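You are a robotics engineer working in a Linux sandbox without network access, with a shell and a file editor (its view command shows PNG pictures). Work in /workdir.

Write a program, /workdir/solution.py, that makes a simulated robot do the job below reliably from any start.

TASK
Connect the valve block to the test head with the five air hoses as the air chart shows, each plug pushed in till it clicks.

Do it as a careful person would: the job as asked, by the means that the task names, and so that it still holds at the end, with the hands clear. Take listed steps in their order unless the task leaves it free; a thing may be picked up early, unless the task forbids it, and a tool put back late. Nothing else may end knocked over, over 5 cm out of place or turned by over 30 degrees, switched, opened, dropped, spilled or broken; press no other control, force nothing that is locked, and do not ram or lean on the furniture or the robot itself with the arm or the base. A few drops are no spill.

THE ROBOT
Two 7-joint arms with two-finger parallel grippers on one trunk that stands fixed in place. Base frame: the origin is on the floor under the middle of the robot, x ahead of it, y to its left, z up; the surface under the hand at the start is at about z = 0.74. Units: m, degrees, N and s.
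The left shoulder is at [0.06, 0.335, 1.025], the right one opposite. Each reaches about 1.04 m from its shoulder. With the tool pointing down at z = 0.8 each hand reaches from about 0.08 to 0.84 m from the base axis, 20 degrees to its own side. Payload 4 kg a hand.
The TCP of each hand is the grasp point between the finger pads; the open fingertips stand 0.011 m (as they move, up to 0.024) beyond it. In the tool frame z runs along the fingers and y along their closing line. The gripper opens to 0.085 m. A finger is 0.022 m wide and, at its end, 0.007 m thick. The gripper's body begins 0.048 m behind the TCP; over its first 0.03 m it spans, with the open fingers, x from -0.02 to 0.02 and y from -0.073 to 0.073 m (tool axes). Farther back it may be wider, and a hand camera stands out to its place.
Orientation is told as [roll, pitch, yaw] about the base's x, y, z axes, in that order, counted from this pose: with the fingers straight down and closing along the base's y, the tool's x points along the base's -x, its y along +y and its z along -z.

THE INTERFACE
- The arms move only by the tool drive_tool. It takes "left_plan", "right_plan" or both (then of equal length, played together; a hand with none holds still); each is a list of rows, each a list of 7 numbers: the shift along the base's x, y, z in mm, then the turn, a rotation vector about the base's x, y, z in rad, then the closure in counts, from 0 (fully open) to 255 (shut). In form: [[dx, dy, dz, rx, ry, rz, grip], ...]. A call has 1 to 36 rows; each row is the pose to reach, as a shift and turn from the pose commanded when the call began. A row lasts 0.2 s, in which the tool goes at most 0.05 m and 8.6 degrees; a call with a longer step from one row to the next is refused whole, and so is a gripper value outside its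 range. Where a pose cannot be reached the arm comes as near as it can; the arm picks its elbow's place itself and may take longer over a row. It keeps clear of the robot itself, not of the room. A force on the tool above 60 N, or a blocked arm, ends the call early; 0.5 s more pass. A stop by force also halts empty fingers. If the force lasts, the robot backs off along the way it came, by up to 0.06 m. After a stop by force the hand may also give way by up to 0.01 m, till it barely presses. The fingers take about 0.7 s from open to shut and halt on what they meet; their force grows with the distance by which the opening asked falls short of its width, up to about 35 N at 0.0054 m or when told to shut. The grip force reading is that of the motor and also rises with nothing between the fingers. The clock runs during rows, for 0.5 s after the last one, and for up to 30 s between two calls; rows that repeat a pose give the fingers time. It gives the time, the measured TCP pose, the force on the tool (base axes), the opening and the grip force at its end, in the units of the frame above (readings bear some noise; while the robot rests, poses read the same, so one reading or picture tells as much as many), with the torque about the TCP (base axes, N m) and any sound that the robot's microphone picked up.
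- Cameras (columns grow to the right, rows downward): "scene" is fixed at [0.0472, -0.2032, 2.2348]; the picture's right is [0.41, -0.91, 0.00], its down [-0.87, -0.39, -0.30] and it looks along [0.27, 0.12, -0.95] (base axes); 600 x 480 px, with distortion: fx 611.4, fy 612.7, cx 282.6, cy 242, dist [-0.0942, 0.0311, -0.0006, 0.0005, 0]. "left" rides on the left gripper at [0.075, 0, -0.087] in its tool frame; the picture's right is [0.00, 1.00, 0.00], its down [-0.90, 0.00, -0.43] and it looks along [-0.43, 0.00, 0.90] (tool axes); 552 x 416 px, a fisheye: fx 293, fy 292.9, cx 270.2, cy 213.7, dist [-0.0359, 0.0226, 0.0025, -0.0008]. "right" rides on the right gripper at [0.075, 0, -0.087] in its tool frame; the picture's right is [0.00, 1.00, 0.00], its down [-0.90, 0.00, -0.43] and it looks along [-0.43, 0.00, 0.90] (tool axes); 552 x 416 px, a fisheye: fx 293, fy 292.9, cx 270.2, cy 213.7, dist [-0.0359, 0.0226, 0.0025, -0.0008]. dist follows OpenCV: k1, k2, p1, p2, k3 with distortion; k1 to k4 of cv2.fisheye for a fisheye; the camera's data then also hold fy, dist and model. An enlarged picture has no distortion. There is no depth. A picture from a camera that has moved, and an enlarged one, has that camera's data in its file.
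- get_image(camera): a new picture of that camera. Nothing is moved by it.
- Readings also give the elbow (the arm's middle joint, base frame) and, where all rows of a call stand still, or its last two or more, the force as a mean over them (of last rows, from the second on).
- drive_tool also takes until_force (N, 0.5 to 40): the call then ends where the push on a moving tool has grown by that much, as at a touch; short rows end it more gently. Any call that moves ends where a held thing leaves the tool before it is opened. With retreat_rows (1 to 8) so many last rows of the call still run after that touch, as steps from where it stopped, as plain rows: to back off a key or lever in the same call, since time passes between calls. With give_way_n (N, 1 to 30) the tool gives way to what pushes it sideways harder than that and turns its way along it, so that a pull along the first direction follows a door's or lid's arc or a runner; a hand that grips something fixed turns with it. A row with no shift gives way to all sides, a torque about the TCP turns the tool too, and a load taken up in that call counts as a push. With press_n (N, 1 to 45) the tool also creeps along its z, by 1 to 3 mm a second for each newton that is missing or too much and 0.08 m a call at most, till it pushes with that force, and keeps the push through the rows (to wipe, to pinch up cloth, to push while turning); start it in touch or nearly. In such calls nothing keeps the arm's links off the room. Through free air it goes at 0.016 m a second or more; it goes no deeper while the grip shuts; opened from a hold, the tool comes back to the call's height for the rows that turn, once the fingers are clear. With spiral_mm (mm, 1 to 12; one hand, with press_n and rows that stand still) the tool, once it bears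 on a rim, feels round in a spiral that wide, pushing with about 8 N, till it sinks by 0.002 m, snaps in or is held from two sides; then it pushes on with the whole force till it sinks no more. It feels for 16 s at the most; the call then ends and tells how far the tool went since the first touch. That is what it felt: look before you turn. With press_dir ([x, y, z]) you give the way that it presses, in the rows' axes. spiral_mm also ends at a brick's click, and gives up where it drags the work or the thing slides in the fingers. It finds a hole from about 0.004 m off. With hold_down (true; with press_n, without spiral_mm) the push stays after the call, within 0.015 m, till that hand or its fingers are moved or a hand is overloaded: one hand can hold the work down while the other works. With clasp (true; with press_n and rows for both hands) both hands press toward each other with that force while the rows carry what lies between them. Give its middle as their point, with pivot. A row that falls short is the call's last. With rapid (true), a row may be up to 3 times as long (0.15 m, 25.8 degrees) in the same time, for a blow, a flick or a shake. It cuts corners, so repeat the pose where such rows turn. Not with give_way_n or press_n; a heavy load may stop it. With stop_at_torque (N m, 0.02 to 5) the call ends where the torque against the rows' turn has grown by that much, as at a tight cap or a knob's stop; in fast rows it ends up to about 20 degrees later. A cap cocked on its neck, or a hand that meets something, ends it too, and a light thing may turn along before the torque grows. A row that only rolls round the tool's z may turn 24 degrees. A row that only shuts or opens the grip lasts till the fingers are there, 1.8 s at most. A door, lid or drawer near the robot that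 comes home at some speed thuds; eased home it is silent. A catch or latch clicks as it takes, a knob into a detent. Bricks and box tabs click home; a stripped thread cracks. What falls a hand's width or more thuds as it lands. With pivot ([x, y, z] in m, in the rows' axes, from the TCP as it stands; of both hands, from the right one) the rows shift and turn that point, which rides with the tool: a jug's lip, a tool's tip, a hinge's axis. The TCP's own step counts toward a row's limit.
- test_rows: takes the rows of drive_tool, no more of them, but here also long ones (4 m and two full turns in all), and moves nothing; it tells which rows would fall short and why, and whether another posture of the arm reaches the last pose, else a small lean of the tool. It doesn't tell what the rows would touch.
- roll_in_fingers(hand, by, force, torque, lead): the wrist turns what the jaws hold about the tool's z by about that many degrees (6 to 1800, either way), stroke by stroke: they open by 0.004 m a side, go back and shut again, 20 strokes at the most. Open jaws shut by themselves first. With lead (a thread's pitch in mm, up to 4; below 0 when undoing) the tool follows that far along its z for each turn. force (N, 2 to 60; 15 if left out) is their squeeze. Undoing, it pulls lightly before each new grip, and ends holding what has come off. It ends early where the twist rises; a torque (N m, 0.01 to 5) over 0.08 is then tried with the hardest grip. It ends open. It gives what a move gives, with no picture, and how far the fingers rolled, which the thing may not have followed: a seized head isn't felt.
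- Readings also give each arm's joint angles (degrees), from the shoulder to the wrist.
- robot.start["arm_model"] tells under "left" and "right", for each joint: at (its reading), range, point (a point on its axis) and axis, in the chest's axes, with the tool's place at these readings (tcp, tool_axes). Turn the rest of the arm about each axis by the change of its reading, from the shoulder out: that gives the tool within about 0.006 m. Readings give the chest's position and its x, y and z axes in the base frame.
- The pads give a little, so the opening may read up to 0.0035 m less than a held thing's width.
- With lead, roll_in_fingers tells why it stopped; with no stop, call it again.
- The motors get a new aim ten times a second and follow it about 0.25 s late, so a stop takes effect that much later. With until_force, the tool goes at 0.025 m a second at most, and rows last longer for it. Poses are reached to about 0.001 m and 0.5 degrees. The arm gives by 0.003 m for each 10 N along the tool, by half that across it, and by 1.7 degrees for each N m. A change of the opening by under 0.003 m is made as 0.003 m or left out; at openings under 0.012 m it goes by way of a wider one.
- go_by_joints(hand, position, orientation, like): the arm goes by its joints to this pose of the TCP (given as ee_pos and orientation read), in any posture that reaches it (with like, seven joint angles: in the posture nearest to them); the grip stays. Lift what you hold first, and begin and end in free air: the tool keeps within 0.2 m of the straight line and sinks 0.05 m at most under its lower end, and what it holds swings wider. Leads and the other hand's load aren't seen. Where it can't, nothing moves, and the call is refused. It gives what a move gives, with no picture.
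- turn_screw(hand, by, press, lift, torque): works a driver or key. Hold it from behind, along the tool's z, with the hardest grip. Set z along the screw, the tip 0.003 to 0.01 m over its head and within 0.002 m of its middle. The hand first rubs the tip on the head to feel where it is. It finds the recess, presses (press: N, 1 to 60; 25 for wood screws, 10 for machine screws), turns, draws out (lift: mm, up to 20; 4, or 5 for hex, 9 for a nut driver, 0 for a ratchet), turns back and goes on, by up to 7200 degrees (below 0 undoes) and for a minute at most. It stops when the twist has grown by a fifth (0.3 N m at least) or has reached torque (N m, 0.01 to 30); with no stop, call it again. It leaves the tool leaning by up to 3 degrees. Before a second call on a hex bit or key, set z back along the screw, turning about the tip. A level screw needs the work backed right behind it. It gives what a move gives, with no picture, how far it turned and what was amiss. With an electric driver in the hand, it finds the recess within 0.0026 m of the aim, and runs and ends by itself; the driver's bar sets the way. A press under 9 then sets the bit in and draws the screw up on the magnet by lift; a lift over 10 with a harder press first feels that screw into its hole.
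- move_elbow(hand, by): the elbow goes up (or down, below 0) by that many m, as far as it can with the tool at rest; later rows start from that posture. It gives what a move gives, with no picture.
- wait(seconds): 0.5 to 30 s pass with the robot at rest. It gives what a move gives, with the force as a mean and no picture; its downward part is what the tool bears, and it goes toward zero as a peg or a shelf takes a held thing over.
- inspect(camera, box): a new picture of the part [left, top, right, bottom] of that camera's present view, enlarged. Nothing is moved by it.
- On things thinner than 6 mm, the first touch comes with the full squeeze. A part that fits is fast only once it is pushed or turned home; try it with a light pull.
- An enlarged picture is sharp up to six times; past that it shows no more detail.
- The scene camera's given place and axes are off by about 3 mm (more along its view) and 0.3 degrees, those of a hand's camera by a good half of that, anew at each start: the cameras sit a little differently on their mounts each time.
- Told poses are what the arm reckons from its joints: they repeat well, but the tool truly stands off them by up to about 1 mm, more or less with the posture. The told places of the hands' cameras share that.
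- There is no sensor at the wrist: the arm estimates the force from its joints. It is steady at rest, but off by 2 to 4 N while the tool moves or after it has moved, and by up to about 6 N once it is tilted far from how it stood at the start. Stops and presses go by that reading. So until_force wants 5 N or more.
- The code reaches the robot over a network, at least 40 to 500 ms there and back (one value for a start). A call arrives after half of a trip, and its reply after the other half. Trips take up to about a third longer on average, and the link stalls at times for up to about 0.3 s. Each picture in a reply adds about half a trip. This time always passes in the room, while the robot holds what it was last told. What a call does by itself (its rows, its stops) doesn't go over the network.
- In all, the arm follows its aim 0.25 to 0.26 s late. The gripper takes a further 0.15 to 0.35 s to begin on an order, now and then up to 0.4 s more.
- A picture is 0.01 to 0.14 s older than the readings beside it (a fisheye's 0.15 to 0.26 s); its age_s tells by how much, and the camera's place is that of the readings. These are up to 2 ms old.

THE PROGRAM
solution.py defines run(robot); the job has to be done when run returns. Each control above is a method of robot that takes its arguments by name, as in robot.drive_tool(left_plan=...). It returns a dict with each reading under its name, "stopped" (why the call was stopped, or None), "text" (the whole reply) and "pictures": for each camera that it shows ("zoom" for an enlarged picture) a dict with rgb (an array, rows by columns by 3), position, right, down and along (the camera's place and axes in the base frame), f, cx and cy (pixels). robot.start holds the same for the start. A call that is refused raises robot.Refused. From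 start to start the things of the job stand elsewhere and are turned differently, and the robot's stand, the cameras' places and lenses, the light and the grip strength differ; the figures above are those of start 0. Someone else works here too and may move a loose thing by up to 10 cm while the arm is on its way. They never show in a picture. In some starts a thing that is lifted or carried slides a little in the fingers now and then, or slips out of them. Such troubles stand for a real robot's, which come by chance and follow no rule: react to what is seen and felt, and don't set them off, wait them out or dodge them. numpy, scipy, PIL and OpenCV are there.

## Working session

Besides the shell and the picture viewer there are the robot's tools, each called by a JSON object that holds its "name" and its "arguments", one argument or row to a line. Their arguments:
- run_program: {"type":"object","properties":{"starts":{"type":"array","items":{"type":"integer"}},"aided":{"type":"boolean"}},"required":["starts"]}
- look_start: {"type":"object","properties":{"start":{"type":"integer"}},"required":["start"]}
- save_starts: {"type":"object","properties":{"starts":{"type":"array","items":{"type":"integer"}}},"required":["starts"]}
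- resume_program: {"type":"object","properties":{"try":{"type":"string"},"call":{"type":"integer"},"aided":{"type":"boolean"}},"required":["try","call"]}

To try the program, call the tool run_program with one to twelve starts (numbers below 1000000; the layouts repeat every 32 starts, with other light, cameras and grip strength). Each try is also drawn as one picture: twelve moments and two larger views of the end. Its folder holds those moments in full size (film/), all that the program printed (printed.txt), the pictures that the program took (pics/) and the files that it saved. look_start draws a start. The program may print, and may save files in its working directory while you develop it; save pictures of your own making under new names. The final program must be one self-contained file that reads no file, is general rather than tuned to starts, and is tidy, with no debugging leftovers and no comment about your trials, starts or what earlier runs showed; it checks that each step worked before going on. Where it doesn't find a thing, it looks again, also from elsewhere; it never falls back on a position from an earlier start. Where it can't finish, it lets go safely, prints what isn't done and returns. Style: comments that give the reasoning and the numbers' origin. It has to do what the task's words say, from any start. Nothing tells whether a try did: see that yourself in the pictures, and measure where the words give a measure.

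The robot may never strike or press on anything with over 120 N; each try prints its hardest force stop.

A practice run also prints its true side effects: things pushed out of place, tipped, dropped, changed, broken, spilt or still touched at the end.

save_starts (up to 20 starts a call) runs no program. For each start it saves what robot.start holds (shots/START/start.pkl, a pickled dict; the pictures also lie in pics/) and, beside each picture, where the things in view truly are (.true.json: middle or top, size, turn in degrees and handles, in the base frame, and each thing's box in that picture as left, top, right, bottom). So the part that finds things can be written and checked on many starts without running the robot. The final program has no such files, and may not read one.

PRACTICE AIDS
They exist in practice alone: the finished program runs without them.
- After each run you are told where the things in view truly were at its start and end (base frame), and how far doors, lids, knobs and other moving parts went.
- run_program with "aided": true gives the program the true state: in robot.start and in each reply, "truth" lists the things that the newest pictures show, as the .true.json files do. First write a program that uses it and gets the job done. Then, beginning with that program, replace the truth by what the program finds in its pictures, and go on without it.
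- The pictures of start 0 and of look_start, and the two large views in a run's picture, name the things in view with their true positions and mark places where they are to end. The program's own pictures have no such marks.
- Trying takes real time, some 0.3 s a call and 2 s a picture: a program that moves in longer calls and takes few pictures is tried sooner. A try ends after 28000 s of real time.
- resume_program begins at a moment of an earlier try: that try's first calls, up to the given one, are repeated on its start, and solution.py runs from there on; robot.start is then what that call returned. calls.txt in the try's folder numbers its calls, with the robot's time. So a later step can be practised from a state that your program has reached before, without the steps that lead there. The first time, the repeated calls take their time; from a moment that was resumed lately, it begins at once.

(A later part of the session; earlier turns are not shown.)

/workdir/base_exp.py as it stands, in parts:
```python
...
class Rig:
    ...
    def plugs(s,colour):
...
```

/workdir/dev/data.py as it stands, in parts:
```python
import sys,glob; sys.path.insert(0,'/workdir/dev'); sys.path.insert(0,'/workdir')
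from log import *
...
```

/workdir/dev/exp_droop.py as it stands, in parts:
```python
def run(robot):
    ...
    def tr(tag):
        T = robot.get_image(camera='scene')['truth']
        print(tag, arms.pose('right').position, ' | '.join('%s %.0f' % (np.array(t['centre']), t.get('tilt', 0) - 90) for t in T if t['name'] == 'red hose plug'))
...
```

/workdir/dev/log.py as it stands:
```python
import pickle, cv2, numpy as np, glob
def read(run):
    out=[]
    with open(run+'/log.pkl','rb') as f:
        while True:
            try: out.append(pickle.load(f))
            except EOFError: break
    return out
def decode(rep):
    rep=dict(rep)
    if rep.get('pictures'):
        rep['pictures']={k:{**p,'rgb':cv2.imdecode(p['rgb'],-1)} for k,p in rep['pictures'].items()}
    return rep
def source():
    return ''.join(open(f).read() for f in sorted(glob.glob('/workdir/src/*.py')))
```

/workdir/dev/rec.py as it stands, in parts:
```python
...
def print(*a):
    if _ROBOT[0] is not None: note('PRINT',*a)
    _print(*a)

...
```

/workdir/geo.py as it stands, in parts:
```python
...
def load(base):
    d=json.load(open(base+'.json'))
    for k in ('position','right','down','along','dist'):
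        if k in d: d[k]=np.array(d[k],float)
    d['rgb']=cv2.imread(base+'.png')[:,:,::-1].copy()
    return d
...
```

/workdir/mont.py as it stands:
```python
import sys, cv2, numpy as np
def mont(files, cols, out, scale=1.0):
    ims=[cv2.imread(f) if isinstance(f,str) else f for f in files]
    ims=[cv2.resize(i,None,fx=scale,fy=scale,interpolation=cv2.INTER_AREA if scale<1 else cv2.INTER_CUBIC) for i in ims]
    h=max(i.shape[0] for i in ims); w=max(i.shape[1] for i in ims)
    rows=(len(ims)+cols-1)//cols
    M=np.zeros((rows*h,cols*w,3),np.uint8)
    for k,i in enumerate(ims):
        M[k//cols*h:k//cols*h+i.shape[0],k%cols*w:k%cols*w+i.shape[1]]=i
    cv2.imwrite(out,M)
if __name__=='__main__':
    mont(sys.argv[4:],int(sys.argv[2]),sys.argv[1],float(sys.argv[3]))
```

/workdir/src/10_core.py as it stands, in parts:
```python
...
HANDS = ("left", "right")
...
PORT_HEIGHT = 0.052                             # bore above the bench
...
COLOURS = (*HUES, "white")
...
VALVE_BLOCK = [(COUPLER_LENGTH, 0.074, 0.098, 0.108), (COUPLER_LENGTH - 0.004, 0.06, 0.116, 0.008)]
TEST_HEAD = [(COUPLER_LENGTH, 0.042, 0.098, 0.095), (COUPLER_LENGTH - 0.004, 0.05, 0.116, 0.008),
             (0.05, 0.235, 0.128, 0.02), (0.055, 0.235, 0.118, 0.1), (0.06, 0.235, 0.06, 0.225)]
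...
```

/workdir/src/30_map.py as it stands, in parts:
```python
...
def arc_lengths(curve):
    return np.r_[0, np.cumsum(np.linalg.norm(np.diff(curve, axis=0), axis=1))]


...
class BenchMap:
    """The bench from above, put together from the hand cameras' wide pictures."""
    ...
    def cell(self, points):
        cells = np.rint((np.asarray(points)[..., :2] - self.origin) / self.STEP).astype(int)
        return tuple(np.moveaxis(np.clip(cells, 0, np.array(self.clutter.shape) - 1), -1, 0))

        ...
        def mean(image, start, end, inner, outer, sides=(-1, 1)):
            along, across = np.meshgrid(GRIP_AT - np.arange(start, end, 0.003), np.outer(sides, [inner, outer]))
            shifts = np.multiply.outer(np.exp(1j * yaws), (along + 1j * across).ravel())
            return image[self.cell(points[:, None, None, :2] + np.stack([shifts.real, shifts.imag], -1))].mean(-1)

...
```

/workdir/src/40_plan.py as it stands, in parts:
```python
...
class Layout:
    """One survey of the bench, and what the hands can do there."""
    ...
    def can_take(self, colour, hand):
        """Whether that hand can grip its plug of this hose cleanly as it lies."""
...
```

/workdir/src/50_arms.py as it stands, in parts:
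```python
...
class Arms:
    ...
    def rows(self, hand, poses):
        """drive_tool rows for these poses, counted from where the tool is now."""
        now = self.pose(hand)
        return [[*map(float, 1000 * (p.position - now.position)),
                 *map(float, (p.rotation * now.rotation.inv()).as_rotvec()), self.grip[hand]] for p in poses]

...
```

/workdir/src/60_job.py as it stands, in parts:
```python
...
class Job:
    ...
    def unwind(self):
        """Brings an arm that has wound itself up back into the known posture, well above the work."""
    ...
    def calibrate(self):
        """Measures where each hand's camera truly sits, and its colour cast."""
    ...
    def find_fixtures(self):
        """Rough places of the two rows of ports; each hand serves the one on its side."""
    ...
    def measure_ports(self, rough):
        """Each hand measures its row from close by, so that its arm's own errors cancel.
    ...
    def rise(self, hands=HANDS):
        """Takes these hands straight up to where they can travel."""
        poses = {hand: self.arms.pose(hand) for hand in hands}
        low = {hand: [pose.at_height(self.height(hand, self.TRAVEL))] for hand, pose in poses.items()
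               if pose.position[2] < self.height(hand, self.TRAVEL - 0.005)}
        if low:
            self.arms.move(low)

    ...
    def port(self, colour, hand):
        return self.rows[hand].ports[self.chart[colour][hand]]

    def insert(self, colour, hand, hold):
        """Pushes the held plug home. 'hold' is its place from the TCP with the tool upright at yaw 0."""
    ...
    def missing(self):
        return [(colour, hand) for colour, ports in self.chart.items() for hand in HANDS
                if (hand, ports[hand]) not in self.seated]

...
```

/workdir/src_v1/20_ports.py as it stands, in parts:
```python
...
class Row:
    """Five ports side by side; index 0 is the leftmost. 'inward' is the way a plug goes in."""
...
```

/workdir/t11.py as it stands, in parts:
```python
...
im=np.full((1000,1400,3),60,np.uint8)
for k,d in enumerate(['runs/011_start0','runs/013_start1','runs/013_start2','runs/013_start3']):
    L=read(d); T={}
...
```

{"name": "run_program", "arguments": {
  "starts": [0,2,12,13,14,15,16,17,18,19],
  "aided": true
}}

```text
start 0: the program ran to its end; ended at 15 s after 17 calls; force stops 0; side effects: none; picture: runs/017_start0/film.png
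truly, at the start (base frame, m): blue air hose middle [0.312, -0.117, 0.744]; blue hose plug middle [0.282, 0.167, 0.748], turned -174.0 degrees; blue hose plug middle [0.343, -0.4, 0.748], turned 6.0 degrees; red air hose middle [0.388, 0.078, 0.744]; red hose plug middle [0.441, 0.358, 0.748], turned 169.0 degrees; red hose plug middle [0.334, -0.202, 0.749], turned -11.0 degrees; green air hose middle [0.332, -0.01, 0.744]; green hose plug middle [0.313, 0.274, 0.748], turned -176.0 degrees; green hose plug middle [0.351, -0.294, 0.748], turned 4.0 degrees; yellow air hose middle [0.487, 0.019, 0.744]; yellow hose plug middle [0.484, 0.303, 0.748], turned -173.0 degrees; yellow hose plug middle [0.483, -0.265, 0.748], turned 1.0 degrees; white air hose middle [0.479, -0.084, 0.746]; white hose plug middle [0.431, 0.197, 0.749], turned 15.0 degrees; white hose plug middle [0.503, -0.367, 0.749], turned 178.0 degrees; air chart middle [0.78, 0.261, 0.873], turned -86.0 degrees
truly, at the end (base frame, m): blue air hose middle [0.312, -0.117, 0.744]; blue hose plug middle [0.282, 0.167, 0.748], turned -174.0 degrees; blue hose plug middle [0.343, -0.4, 0.748], turned 6.0 degrees; red air hose middle [0.388, 0.078, 0.744]; red hose plug middle [0.441, 0.358, 0.748], turned 169.0 degrees; red hose plug middle [0.334, -0.202, 0.749], turned -11.0 degrees; green air hose middle [0.332, -0.01, 0.744]; green hose plug middle [0.313, 0.274, 0.748], turned -176.0 degrees; green hose plug middle [0.351, -0.294, 0.748], turned 4.0 degrees; yellow air hose middle [0.487, 0.019, 0.744]; yellow hose plug middle [0.484, 0.303, 0.748], turned -173.0 degrees; yellow hose plug middle [0.483, -0.265, 0.748], turned 1.0 degrees; white air hose middle [0.479, -0.084, 0.746]; white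 hose plug middle [0.431, 0.197, 0.749], turned 15.0 degrees; white hose plug middle [0.503, -0.367, 0.749], turned 178.0 degrees
True

start 2: the program ran to its end; ended at 17 s after 17 calls; force stops 0; side effects: none; picture: runs/017_start2/film.png
truly, at the start (base frame, m): blue air hose middle [0.365, -0.106, 0.744]; blue hose plug middle [0.365, 0.179, 0.748], turned 180.0 degrees; blue hose plug middle [0.364, -0.391, 0.748], turned 0.0 degrees; red air hose middle [0.515, -0.025, 0.744]; red hose plug middle [0.516, 0.26, 0.748], turned -177.0 degrees; red hose plug middle [0.516, -0.31, 0.748], turned 0.0 degrees; green air hose middle [0.455, -0.172, 0.744]; green hose plug middle [0.458, 0.113, 0.748], turned 179.0 degrees; green hose plug middle [0.453, -0.457, 0.748], turned -1.0 degrees; yellow air hose middle [0.55, -0.104, 0.745]; yellow hose plug middle [0.484, 0.172, 0.748], turned -158.0 degrees; yellow hose plug middle [0.596, -0.385, 0.748], turned 9.0 degrees; white air hose middle [0.606, -0.171, 0.744]; white hose plug middle [0.576, 0.112, 0.748], turned -174.0 degrees; white hose plug middle [0.636, -0.455, 0.748], turned 6.0 degrees
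truly, at the end (base frame, m): blue air hose middle [0.365, -0.106, 0.744]; blue hose plug middle [0.365, 0.179, 0.748], turned 180.0 degrees; blue hose plug middle [0.364, -0.391, 0.748], turned 0.0 degrees; red air hose middle [0.515, -0.025, 0.744]; red hose plug middle [0.516, 0.26, 0.748], turned -177.0 degrees; red hose plug middle [0.516, -0.31, 0.748], turned 0.0 degrees; green air hose middle [0.455, -0.172, 0.744]; green hose plug middle [0.458, 0.113, 0.748], turned 179.0 degrees; green hose plug middle [0.453, -0.457, 0.748], turned -1.0 degrees; yellow air hose middle [0.55, -0.104, 0.745]; yellow hose plug middle [0.484, 0.172, 0.748], turned -158.0 degrees; yellow hose plug middle [0.596, -0.385, 0.748], turned 9.0 degrees; white air hose middle [0.606, -0.171, 0.744]; white hose plug middle [0.576, 0.112, 0.748], turned -174.0 degrees; white hose plug middle [0.636, -0.455, 0.748], turned 6.0 degrees; air chart middle [0.844, 0.229, 0.873], turned -85.0 degrees
True

start 12: the program ran to its end; ended at 16 s after 17 calls; force stops 0; side effects: none; picture: runs/017_start12/film.png
truly, at the start (base frame, m): blue air hose middle [0.262, -0.111, 0.745]; blue hose plug middle [0.314, 0.167, 0.749], turned 162.0 degrees; blue hose plug middle [0.255, -0.395, 0.748], turned 1.0 degrees; red air hose middle [0.293, -0.032, 0.744]; red hose plug middle [0.282, 0.253, 0.748], turned -180.0 degrees; red hose plug middle [0.294, -0.316, 0.748], turned -1.0 degrees; green air hose middle [0.44, -0.118, 0.744]; green hose plug middle [0.47, 0.166, 0.748], turned 174.0 degrees; green hose plug middle [0.41, -0.401, 0.748], turned -6.0 degrees; yellow air hose middle [0.36, 0.023, 0.744]; yellow hose plug middle [0.328, 0.306, 0.748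], turned -174.0 degrees; yellow hose plug middle [0.392, -0.261, 0.748], turned 6.0 degrees; white air hose middle [0.507, 0.027, 0.744]; white hose plug middle [0.555, 0.308, 0.748], turned 170.0 degrees; white hose plug middle [0.46, -0.254, 0.748], turned -10.0 degrees; air chart middle [0.726, 0.314, 0.873], turned -88.0 degrees
truly, at the end (base frame, m): blue air hose middle [0.262, -0.111, 0.745]; blue hose plug middle [0.314, 0.167, 0.749], turned 162.0 degrees; blue hose plug middle [0.255, -0.395, 0.748], turned 1.0 degrees; red air hose middle [0.293, -0.032, 0.744]; red hose plug middle [0.282, 0.253, 0.748], turned -180.0 degrees; red hose plug middle [0.294, -0.316, 0.748], turned -1.0 degrees; green air hose middle [0.44, -0.118, 0.744]; green hose plug middle [0.47, 0.166, 0.748], turned 174.0 degrees; green hose plug middle [0.41, -0.401, 0.748], turned -6.0 degrees; yellow air hose middle [0.36, 0.023, 0.744]; yellow hose plug middle [0.328, 0.306, 0.748], turned -174.0 degrees; yellow hose plug middle [0.392, -0.261, 0.748], turned 6.0 degrees; white air hose middle [0.507, 0.027, 0.744]; white hose plug middle [0.555, 0.308, 0.748], turned 170.0 degrees; white hose plug middle [0.46, -0.254, 0.748], turned -10.0 degrees; air chart middle [0.726, 0.314, 0.873], turned -88.0 degrees
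True

start 13: the program ran to its end; ended at 18 s after 17 calls; force stops 0; side effects: none; picture: runs/017_start13/film.png
truly, at the start (base frame, m): blue air hose middle [0.264, 0.011, 0.744]; blue hose plug middle [0.279, 0.296, 0.748], turned 177.0 degrees; blue hose plug middle [0.248, -0.273, 0.748], turned -3.0 degrees; red air hose middle [0.313, -0.086, 0.744]; red hose plug middle [0.312, 0.199, 0.748], turned 180.0 degrees; red hose plug middle [0.313, -0.371, 0.748], turned 0.0 degrees; green air hose middle [0.432, -0.151, 0.746]; green hose plug middle [0.326, 0.104, 0.75], turned -140.0 degrees; green hose plug middle [0.452, -0.431, 0.748], turned -2.0 degrees; yellow air hose middle [0.477, 0.047, 0.744]; yellow hose plug middle [0.474, 0.332, 0.748], turned -176.0 degrees; yellow hose plug middle [0.47, -0.238, 0.748], turned 0.0 degrees; white air hose middle [0.403, 0.028, 0.744]; white hose plug middle [0.387, 0.313, 0.748], turned -177.0 degrees; white hose plug middle [0.419, -0.257, 0.748], turned 3.0 degrees; air chart middle [0.726, 0.296, 0.873], turned -84.0 degrees
truly, at the end (base frame, m): blue air hose middle [0.264, 0.011, 0.744]; blue hose plug middle [0.279, 0.296, 0.748], turned 177.0 degrees; blue hose plug middle [0.248, -0.273, 0.748], turned -3.0 degrees; red air hose middle [0.313, -0.086, 0.744]; red hose plug middle [0.312, 0.199, 0.748], turned 180.0 degrees; red hose plug middle [0.313, -0.371, 0.748], turned 0.0 degrees; green air hose middle [0.432, -0.151, 0.746]; green hose plug middle [0.326, 0.104, 0.75], turned -140.0 degrees; green hose plug middle [0.452, -0.431, 0.748], turned -2.0 degrees; yellow air hose middle [0.477, 0.047, 0.744]; yellow hose plug middle [0.474, 0.332, 0.748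], turned -176.0 degrees; yellow hose plug middle [0.47, -0.238, 0.748], turned 0.0 degrees; white air hose middle [0.403, 0.028, 0.744]; white hose plug middle [0.387, 0.313, 0.748], turned -177.0 degrees; white hose plug middle [0.419, -0.257, 0.748], turned 3.0 degrees; air chart middle [0.726, 0.296, 0.873], turned -84.0 degrees
True

start 14: the program ran to its end; ended at 17 s after 17 calls; force stops 0; side effects: none; picture: runs/017_start14/film.png
truly, at the start (base frame, m): blue air hose middle [0.435, 0.091, 0.746]; blue hose plug middle [0.477, 0.372, 0.748], turned 173.0 degrees; blue hose plug middle [0.353, -0.179, 0.748], turned -24.0 degrees; red air hose middle [0.389, 0.01, 0.744]; red hose plug middle [0.378, 0.293, 0.748], turned 176.0 degrees; red hose plug middle [0.418, -0.272, 0.748], turned 1.0 degrees; green air hose middle [0.535, 0.096, 0.744]; green hose plug middle [0.601, 0.374, 0.748], turned 167.0 degrees; green hose plug middle [0.469, -0.181, 0.748], turned -13.0 degrees; yellow air hose middle [0.606, -0.069, 0.744]; yellow hose plug middle [0.607, 0.216, 0.748], turned 179.0 degrees; yellow hose plug middle [0.606, -0.354, 0.748], turned 0.0 degrees; white air hose middle [0.576, 0.007, 0.744]; white hose plug middle [0.601, 0.291, 0.748], turned 174.0 degrees; white hose plug middle [0.55, -0.277, 0.748], turned -5.0 degrees; air chart middle [0.85, 0.231, 0.873], turned -97.0 degrees
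truly, at the end (base frame, m): blue air hose middle [0.435, 0.091, 0.746]; blue hose plug middle [0.477, 0.372, 0.748], turned 173.0 degrees; blue hose plug middle [0.353, -0.179, 0.748], turned -24.0 degrees; red air hose middle [0.389, 0.01, 0.744]; red hose plug middle [0.378, 0.293, 0.748], turned 176.0 degrees; red hose plug middle [0.418, -0.272, 0.748], turned 1.0 degrees; green air hose middle [0.535, 0.096, 0.744]; green hose plug middle [0.601, 0.374, 0.748], turned 167.0 degrees; green hose plug middle [0.469, -0.181, 0.748], turned -13.0 degrees; yellow air hose middle [0.606, -0.069, 0.744]; yellow hose plug middle [0.607, 0.216, 0.748], turned 179.0 degrees; yellow hose plug middle [0.606, -0.354, 0.748], turned 0.0 degrees; white air hose middle [0.576, 0.007, 0.744]; white hose plug middle [0.601, 0.291, 0.748], turned 174.0 degrees; white hose plug middle [0.55, -0.277, 0.748], turned -5.0 degrees; air chart middle [0.85, 0.231, 0.873], turned -97.0 degrees
True

start 15: the program ran to its end; ended at 15 s after 17 calls; force stops 0; side effects: none; picture: runs/017_start15/film.png
truly, at the start (base frame, m): blue air hose middle [0.327, 0.012, 0.746]; blue hose plug middle [0.361, 0.294, 0.748], turned 173.0 degrees; blue hose plug middle [0.264, -0.264, 0.748], turned -22.0 degrees; red air hose middle [0.305, -0.068, 0.744]; red hose plug middle [0.31, 0.216, 0.748], turned 176.0 degrees; red hose plug middle [0.313, -0.352, 0.748], turned -3.0 degrees; green air hose middle [0.472, 0.067, 0.744]; green hose plug middle [0.447, 0.35, 0.748], turned -177.0 degrees; green hose plug middle [0.476, -0.217, 0.748], turned -7.0 degrees; yellow air hose middle [0.456, -0.076, 0.746]; yellow hose plug middle [0.525, 0.2, 0.748],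 turned 168.0 degrees; yellow hose plug middle [0.388, -0.353, 0.748], turned -11.0 degrees; white air hose middle [0.499, -0.056, 0.745]; white hose plug middle [0.442, 0.222, 0.748], turned 17.0 degrees; white hose plug middle [0.548, -0.336, 0.749], turned -167.0 degrees; air chart middle [0.688, 0.335, 0.873], turned -72.0 degrees
truly, at the end (base frame, m): blue air hose middle [0.327, 0.012, 0.746]; blue hose plug middle [0.361, 0.294, 0.748], turned 173.0 degrees; blue hose plug middle [0.264, -0.264, 0.748], turned -22.0 degrees; red air hose middle [0.305, -0.068, 0.744]; red hose plug middle [0.31, 0.216, 0.748], turned 176.0 degrees; red hose plug middle [0.313, -0.352, 0.748], turned -3.0 degrees; green air hose middle [0.472, 0.067, 0.744]; green hose plug middle [0.447, 0.35, 0.748], turned -177.0 degrees; green hose plug middle [0.476, -0.217, 0.748], turned -7.0 degrees; yellow air hose middle [0.456, -0.076, 0.746]; yellow hose plug middle [0.525, 0.2, 0.748], turned 168.0 degrees; yellow hose plug middle [0.388, -0.353, 0.748], turned -11.0 degrees; white air hose middle [0.499, -0.056, 0.745]; white hose plug middle [0.442, 0.222, 0.748], turned 17.0 degrees; white hose plug middle [0.548, -0.336, 0.749], turned -167.0 degrees; air chart middle [0.688, 0.335, 0.873], turned -72.0 degrees
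True

start 16: the program ran to its end; ended at 36 s after 19 calls; force stops 0; side effects: none; picture: runs/017_start16/film.png
truly, at the start (base frame, m): blue air hose middle [0.363, -0.122, 0.744]; blue hose plug middle [0.348, 0.163, 0.748], turned -177.0 degrees; blue hose plug middle [0.378, -0.406, 0.748], turned 3.0 degrees; red air hose middle [0.384, -0.057, 0.744]; red hose plug middle [0.358, 0.227, 0.748], turned -175.0 degrees; red hose plug middle [0.41, -0.34, 0.748], turned 5.0 degrees; green air hose middle [0.506, -0.229, 0.748]; green hose plug middle [0.438, 0.046, 0.748], turned -162.0 degrees; green hose plug middle [0.585, -0.501, 0.748], turned 19.0 degrees; yellow air hose middle [0.478, -0.087, 0.745]; yellow hose plug middle [0.463, 0.195, 0.748], turned 175.0 degrees; yellow hose plug middle [0.523, -0.366, 0.748], turned 7.0 degrees; white air hose middle [0.503, -0.161, 0.746]; white hose plug middle [0.553, 0.119, 0.748], turned 178.0 degrees; white hose plug middle [0.443, -0.439, 0.748], turned -9.0 degrees; air chart middle [0.853, 0.188, 0.873], turned -85.0 degrees
truly, at the end (base frame, m): blue air hose middle [0.363, -0.122, 0.744]; blue hose plug middle [0.348, 0.163, 0.748], turned -177.0 degrees; blue hose plug middle [0.378, -0.406, 0.748], turned 3.0 degrees; red air hose middle [0.384, -0.057, 0.744]; red hose plug middle [0.358, 0.227, 0.748], turned -175.0 degrees; red hose plug middle [0.41, -0.34, 0.748], turned 5.0 degrees; green air hose middle [0.506, -0.229, 0.748]; green hose plug middle [0.438, 0.046, 0.748], turned -162.0 degrees; green hose plug middle [0.585, -0.501, 0.748], turned 19.0 degrees; yellow air hose middle [0.478, -0.087, 0.745]; yellow hose plug middle [0.463, 0.195,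 0.748], turned 175.0 degrees; yellow hose plug middle [0.523, -0.366, 0.748], turned 7.0 degrees; white air hose middle [0.503, -0.161, 0.746]; white hose plug middle [0.553, 0.119, 0.748], turned 178.0 degrees; white hose plug middle [0.443, -0.439, 0.748], turned -9.0 degrees; air chart middle [0.853, 0.188, 0.873], turned -85.0 degrees
True

start 17: the program ran to its end; ended at 34 s after 26 calls; force stops 0; side effects: none; picture: runs/017_start17/film.png
truly, at the start (base frame, m): blue air hose middle [0.417, -0.196, 0.749]; blue hose plug middle [0.627, -0.034, 0.748], turned 110.0 degrees; blue hose plug middle [0.342, -0.445, 0.748], turned 8.0 degrees; red air hose middle [0.269, -0.042, 0.744]; red hose plug middle [0.29, 0.243, 0.748], turned 174.0 degrees; red hose plug middle [0.254, -0.326, 0.748], turned -4.0 degrees; green air hose middle [0.33, 0.033, 0.744]; green hose plug middle [0.315, 0.318, 0.748], turned -178.0 degrees; green hose plug middle [0.364, -0.249, 0.748], turned 12.0 degrees; yellow air hose middle [0.418, 0.036, 0.744]; yellow hose plug middle [0.367, 0.317, 0.748], turned -170.0 degrees; yellow hose plug middle [0.468, -0.244, 0.748], turned 10.0 degrees; white air hose middle [0.483, -0.103, 0.744]; white hose plug middle [0.471, 0.181, 0.748], turned -178.0 degrees; white hose plug middle [0.494, -0.388, 0.748], turned 2.0 degrees
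truly, at the end (base frame, m): blue air hose middle [0.417, -0.196, 0.749]; blue hose plug middle [0.627, -0.034, 0.748], turned 110.0 degrees; blue hose plug middle [0.342, -0.445, 0.748], turned 8.0 degrees; red air hose middle [0.269, -0.042, 0.744]; red hose plug middle [0.29, 0.243, 0.748], turned 174.0 degrees; red hose plug middle [0.254, -0.326, 0.748], turned -4.0 degrees; green air hose middle [0.33, 0.033, 0.744]; green hose plug middle [0.315, 0.318, 0.748], turned -178.0 degrees; green hose plug middle [0.364, -0.249, 0.748], turned 12.0 degrees; yellow air hose middle [0.418, 0.036, 0.744]; yellow hose plug middle [0.367, 0.317, 0.748], turned -170.0 degrees; yellow hose plug middle [0.468, -0.244, 0.748], turned 10.0 degrees; white air hose middle [0.483, -0.103, 0.744]; white hose plug middle [0.471, 0.181, 0.748], turned -178.0 degrees; white hose plug middle [0.494, -0.388, 0.748], turned 2.0 degrees
True

start 18: the program ran to its end; ended at 36 s after 19 calls; force stops 0; side effects: none; picture: runs/017_start18/film.png
truly, at the start (base frame, m): blue air hose middle [0.328, -0.066, 0.744]; blue hose plug middle [0.32, 0.219, 0.748], turned -179.0 degrees; blue hose plug middle [0.336, -0.351, 0.748], turned 2.0 degrees; red air hose middle [0.372, -0.24, 0.744]; red hose plug middle [0.336, 0.042, 0.748], turned -174.0 degrees; red hose plug middle [0.4, -0.524, 0.748], turned 5.0 degrees; green air hose middle [0.359, -0.165, 0.746]; green hose plug middle [0.346, 0.119, 0.748], turned -172.0 degrees; green hose plug middle [0.348, -0.449, 0.748], turned 1.0 degrees; yellow air hose middle [0.45, -0.253, 0.747]; yellow hose plug middle [0.354, 0.015, 0.752], turned -159.0 degrees; yellow hose plug middle [0.516, -0.529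, 0.749], turned 12.0 degrees; white air hose middle [0.415, -0.11, 0.744]; white hose plug middle [0.4, 0.174, 0.748], turned -177.0 degrees; white hose plug middle [0.43, -0.395, 0.748], turned 3.0 degrees; air chart middle [0.758, 0.087, 0.873], turned -95.0 degrees
truly, at the end (base frame, m): blue air hose middle [0.328, -0.066, 0.744]; blue hose plug middle [0.32, 0.219, 0.748], turned -179.0 degrees; blue hose plug middle [0.336, -0.351, 0.748], turned 2.0 degrees; red air hose middle [0.372, -0.24, 0.744]; red hose plug middle [0.336, 0.042, 0.748], turned -174.0 degrees; red hose plug middle [0.4, -0.524, 0.748], turned 5.0 degrees; green air hose middle [0.359, -0.165, 0.746]; green hose plug middle [0.346, 0.119, 0.748], turned -172.0 degrees; green hose plug middle [0.348, -0.449, 0.748], turned 1.0 degrees; yellow air hose middle [0.45, -0.253, 0.747]; yellow hose plug middle [0.354, 0.015, 0.752], turned -159.0 degrees; yellow hose plug middle [0.516, -0.529, 0.749], turned 12.0 degrees; white air hose middle [0.415, -0.11, 0.744]; white hose plug middle [0.4, 0.174, 0.748], turned -177.0 degrees; white hose plug middle [0.43, -0.395, 0.748], turned 3.0 degrees; air chart middle [0.758, 0.087, 0.873], turned -95.0 degrees
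True

start 19: the program ran to its end; ended at 18 s after 17 calls; force stops 0; side effects: none; picture: runs/017_start19/film.png
truly, at the start (base frame, m): blue air hose middle [0.336, 0.061, 0.744]; blue hose plug middle [0.387, 0.341, 0.748], turned 170.0 degrees; blue hose plug middle [0.286, -0.22, 0.748], turned -10.0 degrees; red air hose middle [0.461, -0.145, 0.746]; red hose plug middle [0.518, 0.129, 0.748], turned 180.0 degrees; red hose plug middle [0.373, -0.415, 0.748], turned -12.0 degrees; green air hose middle [0.496, -0.074, 0.747]; green hose plug middle [0.486, 0.211, 0.748], turned -174.0 degrees; green hose plug middle [0.5, -0.359, 0.748], turned 0.0 degrees; yellow air hose middle [0.399, -0.121, 0.745]; yellow hose plug middle [0.384, 0.163, 0.748], turned -175.0 degrees; yellow hose plug middle [0.418, -0.405, 0.748], turned 6.0 degrees; white air hose middle [0.463, -0.06, 0.744]; white hose plug middle [0.424, 0.221, 0.748], turned -179.0 degrees; white hose plug middle [0.534, -0.335, 0.748], turned 14.0 degrees; air chart middle [0.726, 0.263, 0.873], turned -72.0 degrees
truly, at the end (base frame, m): blue air hose middle [0.336, 0.061, 0.744]; blue hose plug middle [0.387, 0.341, 0.748], turned 170.0 degrees; blue hose plug middle [0.286, -0.22, 0.748], turned -10.0 degrees; red air hose middle [0.461, -0.145, 0.746]; red hose plug middle [0.518, 0.129, 0.748], turned 180.0 degrees; red hose plug middle [0.373, -0.415, 0.748], turned -12.0 degrees; green air hose middle [0.496, -0.074, 0.747]; green hose plug middle [0.486, 0.211, 0.748], turned -174.0 degrees; green hose plug middle [0.5, -0.359, 0.748], turned 0.0 degrees; yellow air hose middle [0.399, -0.121, 0.745]; yellow hose plug middle [0.384, 0.163, 0.748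], turned -175.0 degrees; yellow hose plug middle [0.418, -0.405, 0.748], turned 6.0 degrees; white air hose middle [0.463, -0.06, 0.744]; white hose plug middle [0.424, 0.221, 0.748], turned -179.0 degrees; white hose plug middle [0.534, -0.335, 0.748], turned 14.0 degrees; air chart middle [0.726, 0.263, 0.873], turned -72.0 degrees
True
```

```bash
cd /workdir && cat > dev/replay.py <<'E'
import sys,glob,os,pickle; sys.path.insert(0,'/workdir/dev'); sys.path.insert(0,'/workdir')
from log import *
from mont import mont
def note(*a,**k): pass
def true_hold(*a): return ''
exec(source())
np.set_printoptions(precision=3,suppress=True,linewidth=200)
class Replay:
    class Refused(Exception): pass
    def __init__(s,L): s.L=L; s.i=0; s.start=decode(L[0][2])
    def __getattr__(s,name):
        def g(**kw):
            s.i+=1; n,_,r,_=s.L[s.i]; assert n==name,(s.i,n,name); return decode(r)
        return g
CHART={'red':{'left':0,'right':1},'yellow':{'left':1,'right':3},'blue':{'left':2,'right':0},'white':{'left':3,'right':4},'green':{'left':4,'right':2}}
class Past:
    def __init__(s,d):
        s.d=d; s.L=read(d); r=Replay(s.L); s.job=job=Job(r); c=d+'/setup.pkl'
        if os.path.exists(c):
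            job.arms.mount,job.arms.balance,rows=pickle.load(open(c,'rb'))
            job.rows={h:Row(m,y) for h,(m,y) in rows.items()}; job.rows['left'].boxes=VALVE_BLOCK; job.rows['right'].boxes=TEST_HEAD
            job.middle=np.mean([row.middle for row in job.rows.values()],0); job.floor={h:row.middle[2]-PORT_HEIGHT for h,row in job.rows.items()}
        else:
            job.rise(); job.unwind(); job.calibrate(); job.measure_ports(job.find_fixtures())
            pickle.dump((job.arms.mount,job.arms.balance,{h:(w.middle,w.yaw) for h,w in job.rows.items()}),open(c,'wb'))
        job.chart=CHART
        s.surveys=[int(f[-7:-4]) for f in sorted(glob.glob(d+'/map_*.png'))]
    def view(s,i):
        n,kw,r,_=s.L[i]; return s.job.arms.view(kw['camera'],list(decode(r)['pictures'].values())[0])
    def seated(s,i):
        out=set()
        for l in s.L[max(0,i-2):i+1]:
            for t in l[2].get('truth',[]):
                if t['name'].endswith('plug'):
                    c=t['name'].split()[0]
                    for h in HANDS:
                        if np.linalg.norm(s.job.port(c,h)-[0.01,0,0]-t['centre'])<0.008: out.add((h,CHART[c][h]))
        return out
    def layout(s,i=None):
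        i=i or s.surveys[0]; job=s.job; job.seated=s.seated(i)
        idx=[i-1,i]
        while s.L[idx[0]-2][0]=='get_image' and s.L[idx[0]-3][0]=='get_image': idx=[idx[0]-3,idx[0]-2]+idx
        connected=[c for c in COLOURS if c not in dict(job.missing())]
        return Layout(BenchMap([s.view(k) for k in idx],job.rows,job.middle[2]-PORT_HEIGHT,job.seated,connected),job.rows,CHART,job.seated)
RUNS={k:'runs/017_start%d'%k for k in (0,2,12,13,14,15,16,17,18,19)}
RUNS.update({k:'runs/015_start%d'%k for k in range(6,12)}); RUNS.update({k:'runs/014_start%d'%k for k in (3,4,5)}); RUNS[1]='runs/013_start1'
PAL={'red':(0,0,255),'yellow':(0,220,255),'green':(0,200,0),'blue':(255,120,0),'white':(255,255,255)}
def render(Y,txt=''):
    M=Y.bench; im=np.zeros(M.seen.shape+(3,),np.float32); im[M.seen]=70; im[M.clutter]=(90,0,90)
    for c in COLOURS: im=im*(1-M.maps[c][...,None])+M.maps[c][...,None]*np.array(PAL[c])
    return im.astype(np.uint8)
def px(Y,p): c=Y.bench.cell(p); return (int(c[1]),int(c[0]))
def finish(im,txt):
    im=im[::-1,::-1][35:290,50:-50].copy(); cv2.putText(im,txt,(5,20),0,0.6,(255,255,0),1); return im
E
cat > t14.py <<'E'
exec(open('dev/replay.py').read())
ims=[]
for k in sorted(RUNS):
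    P=Past(RUNS[k]); Y=P.layout(); im=render(Y)
    for c in COLOURS:
        im[Y.bench.cell(Y.loops[c][::3])]=(140,140,140)
        for h in HANDS:
            p=Y.hoses[c].plugs[Y.ends[c][h]]
            if not Y.can_take(c,h): cv2.circle(im,px(Y,p.point if p else Y.hoses[c].curve[-Y.ends[c][h]]),16,(255,0,255) if p else (0,255,255),2)
    ims.append(finish(im,str(k)))
mont(ims,3,'view/a.png',0.8)
E
python3 t14.py
```

```text
Traceback (most recent call last):
  File "/workdir/t14.py", line 4, in <module>
    P=Past(RUNS[k]); Y=P.layout(); im=render(Y)
  File "<string>", line 24, in __init__
  File "<string>", line 1115, in find_fixtures
  File "<string>", line 1013, in move
Setback: the left hand fell short of [0.44 0.11 1.1 ]
```

View /workdir/view/a.png

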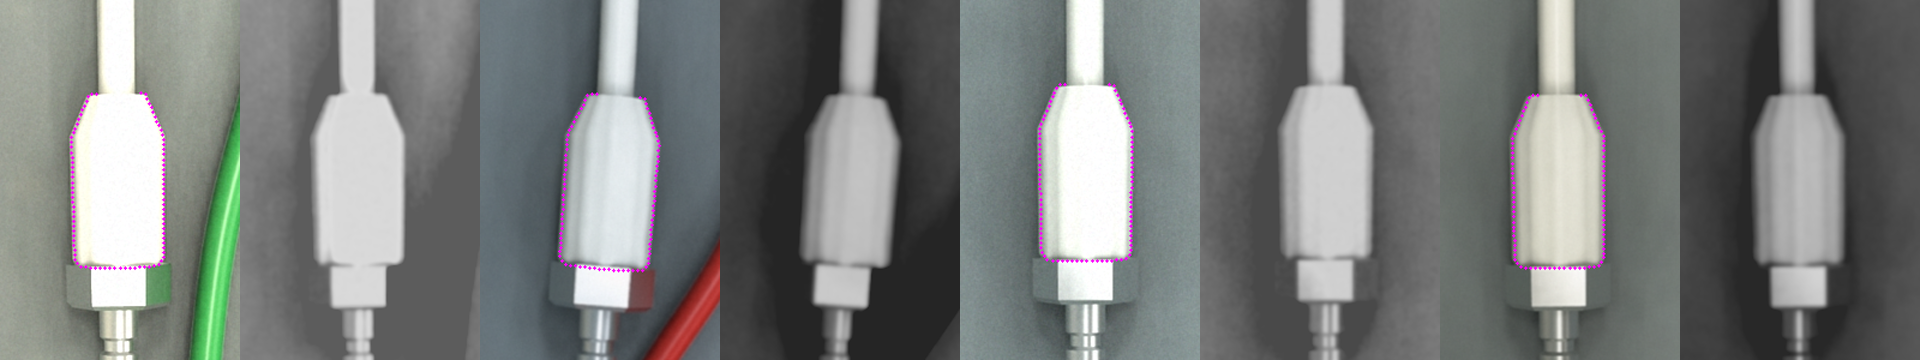

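```bash
cd /workdir && sed -i "s/; RUNS\[1\]='runs\/013_start1'//" dev/replay.py && python3 t14.py && cp view/a.png view/layouts.png
```

```text
(no output)
```

View /workdir/view/layouts.png

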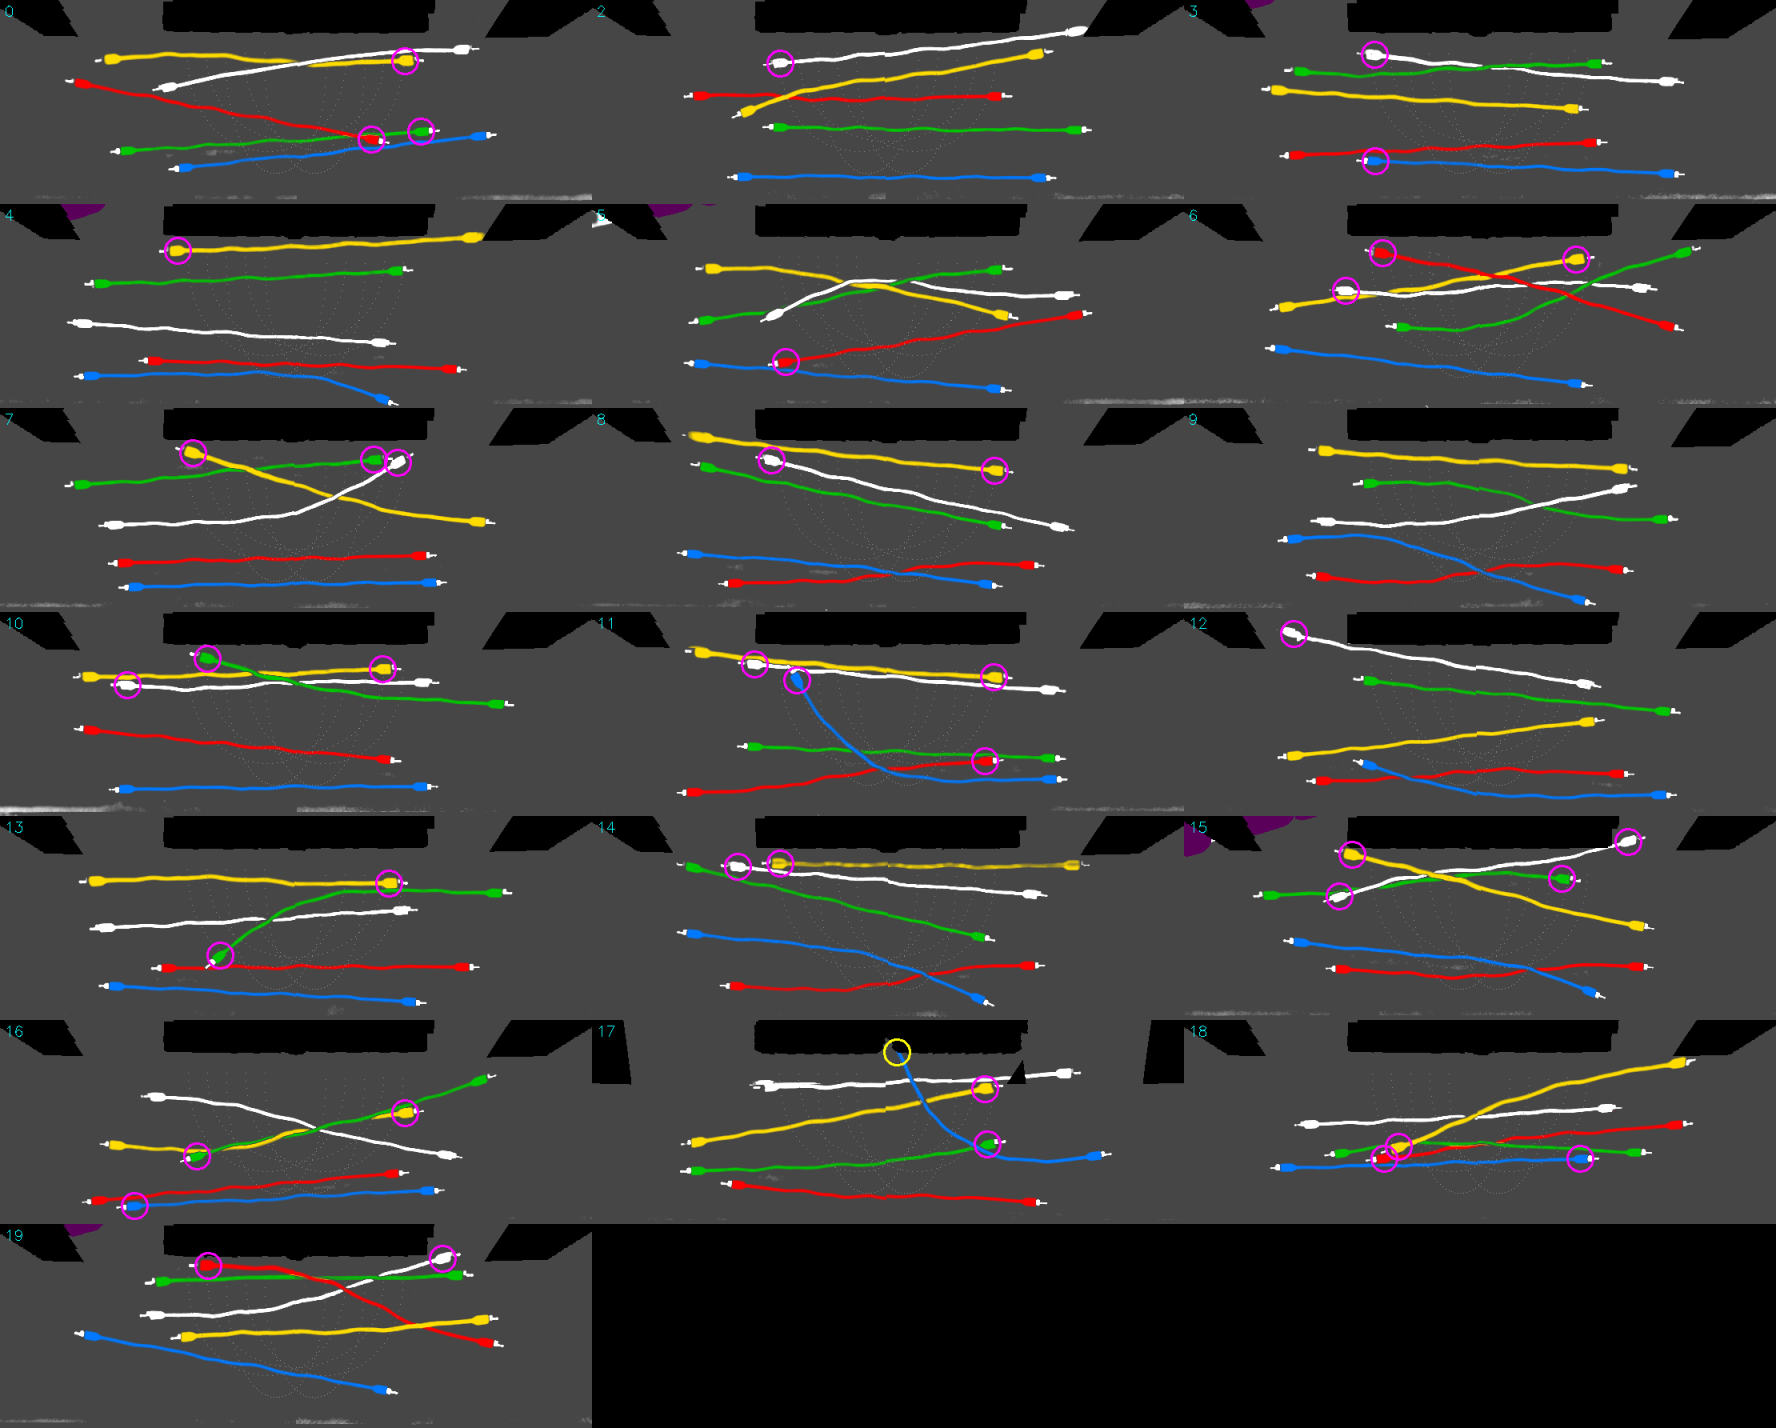

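```bash
cd /workdir && cp -r src src_v2 && cat > t15.py <<'E'
# collect logged shifts: chain before, grip, move, chain after
exec(open('dev/replay.py').read())
import re
def chain(Y,c,n=14):
    h=Y.hoses[c]
    if None in h.plugs: return None
    pts=np.vstack([h.plugs[0].point,h.curve,h.plugs[1].point])*[1,1,0]
    if pts[0,1]<pts[-1,1]: pts=pts[::-1]
    r=arc_lengths(pts); return np.interp(np.linspace(0,r[-1],n+1),r,pts[:,0]+1j*pts[:,1])
out=[]
for d in sys.argv[2:]:
    P=Past(d); T=open(d+'/notes.txt').read().splitlines(); cache={}
    def lay(i):
        if i not in cache: cache[i]=P.layout(i)
        return cache[i]
    for k,l in enumerate(T):
        if ' round ' in l: col=l.split()[2]
        m=re.match(r'\[(\d+)\] (shift|clear (\w+)) (left|right) c\S+ at \[(.*?)\] yaw (\S+) by \[(.*?)\] turn (\S+) o(\d+)',l)
        if not m or ' round ' not in T[k+1]: continue
        i,j=int(m[1]),int(T[k+1].split(']')[0][1:]); c=m[3] or col
        if i==j: continue
        A,B=lay(i),lay(j)
        if c not in A.hoses or c not in B.hoses: continue
        a,b=chain(A,c),chain(B,c)
        if a is None or b is None: continue
        moved=sum(abs(chain(A,o)-chain(B,o)).mean() for o in A.hoses if o!=c and o in B.hoses and chain(A,o) is not None and chain(B,o) is not None)
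        out.append(dict(d=d,i=i,a=a,b=b,at=complex(*map(float,m[5].split())),by=complex(*map(float,m[7].split())),turn=np.radians(float(m[8])),o=int(m[9]),moved=moved))
print(len(out),np.round([o['moved'] for o in out],3)); pickle.dump(out,open(sys.argv[1],'wb'))
E
python3 t15.py dev/shifts1.pkl runs/014_start{3,4,5} runs/015_start{6,7,8,10,11}
```

```text
45 [0.002 0.001 0.    0.001 0.    0.015 0.003 0.005 0.014 0.005 0.003 0.028 0.039 0.008 0.005 0.029 0.003 0.049 0.01  0.175 0.258 0.009 0.013 0.02  0.019 0.022 0.025 0.016 0.017 0.005 0.005 0.002 0.003
 0.004 0.034 0.049 0.082 0.218 0.076 0.007 0.001 0.003 0.003 0.005 0.   ]
```

```bash
cd /workdir && cat > t16.py <<'E'
import numpy as np,pickle,sys,time,cv2
from scipy import optimize
STIFFNESS,HOSE_DRAG,RAISED=0.01,1.0,0.1
def follow(before,friction,held=(),places=None):
    links=np.diff(before); lengths,angles,first=abs(links),np.unwrap(np.angle(links)),before[:,:1]
    n=links.shape[1]; bends=np.diff(np.eye(n+2)[2:],axis=0); spring=STIFFNESS/lengths.mean()*bends.T@bends
    behind=np.tri(n+1,n,-1); aim=before.copy()
    if len(held): aim[:,held]=places
    state=np.column_stack([first.real,first.imag,angles])
    def shape(state):
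        links=lengths*np.exp(1j*state[:,2:]); return links,state[:,:1]+1j*state[:,1:2]+links@behind.T
    for creep in (0.01,0.004,0.002,0.001,0.0005):
        links,nodes=shape(state); slip=nodes-aim
        w=friction/np.maximum(abs(slip),creep); w[:,held]=1e5
        J=np.concatenate([np.broadcast_to([1,1j],(*nodes.shape,2)),1j*links[:,None]*behind],-1)
        Jw=(J.conj()*w[...,None]).transpose(0,2,1)
        state=state-np.linalg.solve((Jw@J).real+spring,(Jw@slip[...,None]).real+(state@spring)[...,None])[...,0]
    return shape(state)[1]
def predict(o,rel=True):
    a=o['a'][None]; n=a.shape[1]; l=abs(np.diff(a)).mean()
    k=int(np.argmin(abs((a[0,1:]+a[0,:-1])/2-o['at']))); held=[k,k+1]
    fr=np.full(n,HOSE_DRAG*l); fr[[0,-1]]=1
    up=fr*np.clip(abs(a[0]-o['at'])/RAISED,0.05,1)**2
    steps=max(2,int(abs(o['by'])/0.02+0.5)); x=a
    for s in range(1,steps+1):
        x=follow(x,up,held,o['at']+o['by']*s/steps+(a[:,held]-o['at'])*np.exp(1j*o['turn']*s/steps))
    return follow(x,fr,[])[0] if rel else x[0]
if __name__=='__main__':
    D=[o for f in sys.argv[1:] for o in pickle.load(open(f,'rb')) if o['moved']<0.03]
    def errs(): return np.array([abs(predict(o)-o['b']) for o in D])
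    print('still',np.mean([abs(o['a']-o['b'])[[0,7,-1]].mean() for o in D]))
    for STIFFNESS in (0.005,0.01,0.02,0.04):
        line=''
        for HOSE_DRAG in (1,2,4,8):
            for RAISED in (0.06,0.15):
                e=errs(); line+=' %.1f/%.1f'%(1000*e[:,[0,-1]].mean(),1000*e.mean())
            line+=' |'
        print(STIFFNESS,line)
E
time python3 t16.py dev/shifts1.pkl
```

```text
still 0.035065584603351935
0.005  13.7/12.2 12.0/11.9 | 13.4/11.1 11.6/10.8 | 13.2/11.1 11.4/10.6 | 13.4/11.6 11.5/11.1 |
0.01  11.5/11.6 10.7/11.4 | 11.2/10.4 10.3/10.1 | 11.0/9.9 10.1/9.6 | 11.1/10.4 10.1/10.0 |
0.02  10.5/11.7 10.3/11.7 | 10.1/10.2 9.9/10.1 | 9.8/9.4 9.6/9.3 | 9.7/9.4 9.5/9.3 |
0.04  11.0/13.3 11.1/13.4 | 10.2/11.2 10.4/11.4 | 9.1/9.4 9.4/9.5 | 8.7/8.9 8.6/8.9 |
real	0m1.832s
user	0m1.794s
sys	0m0.065s
```

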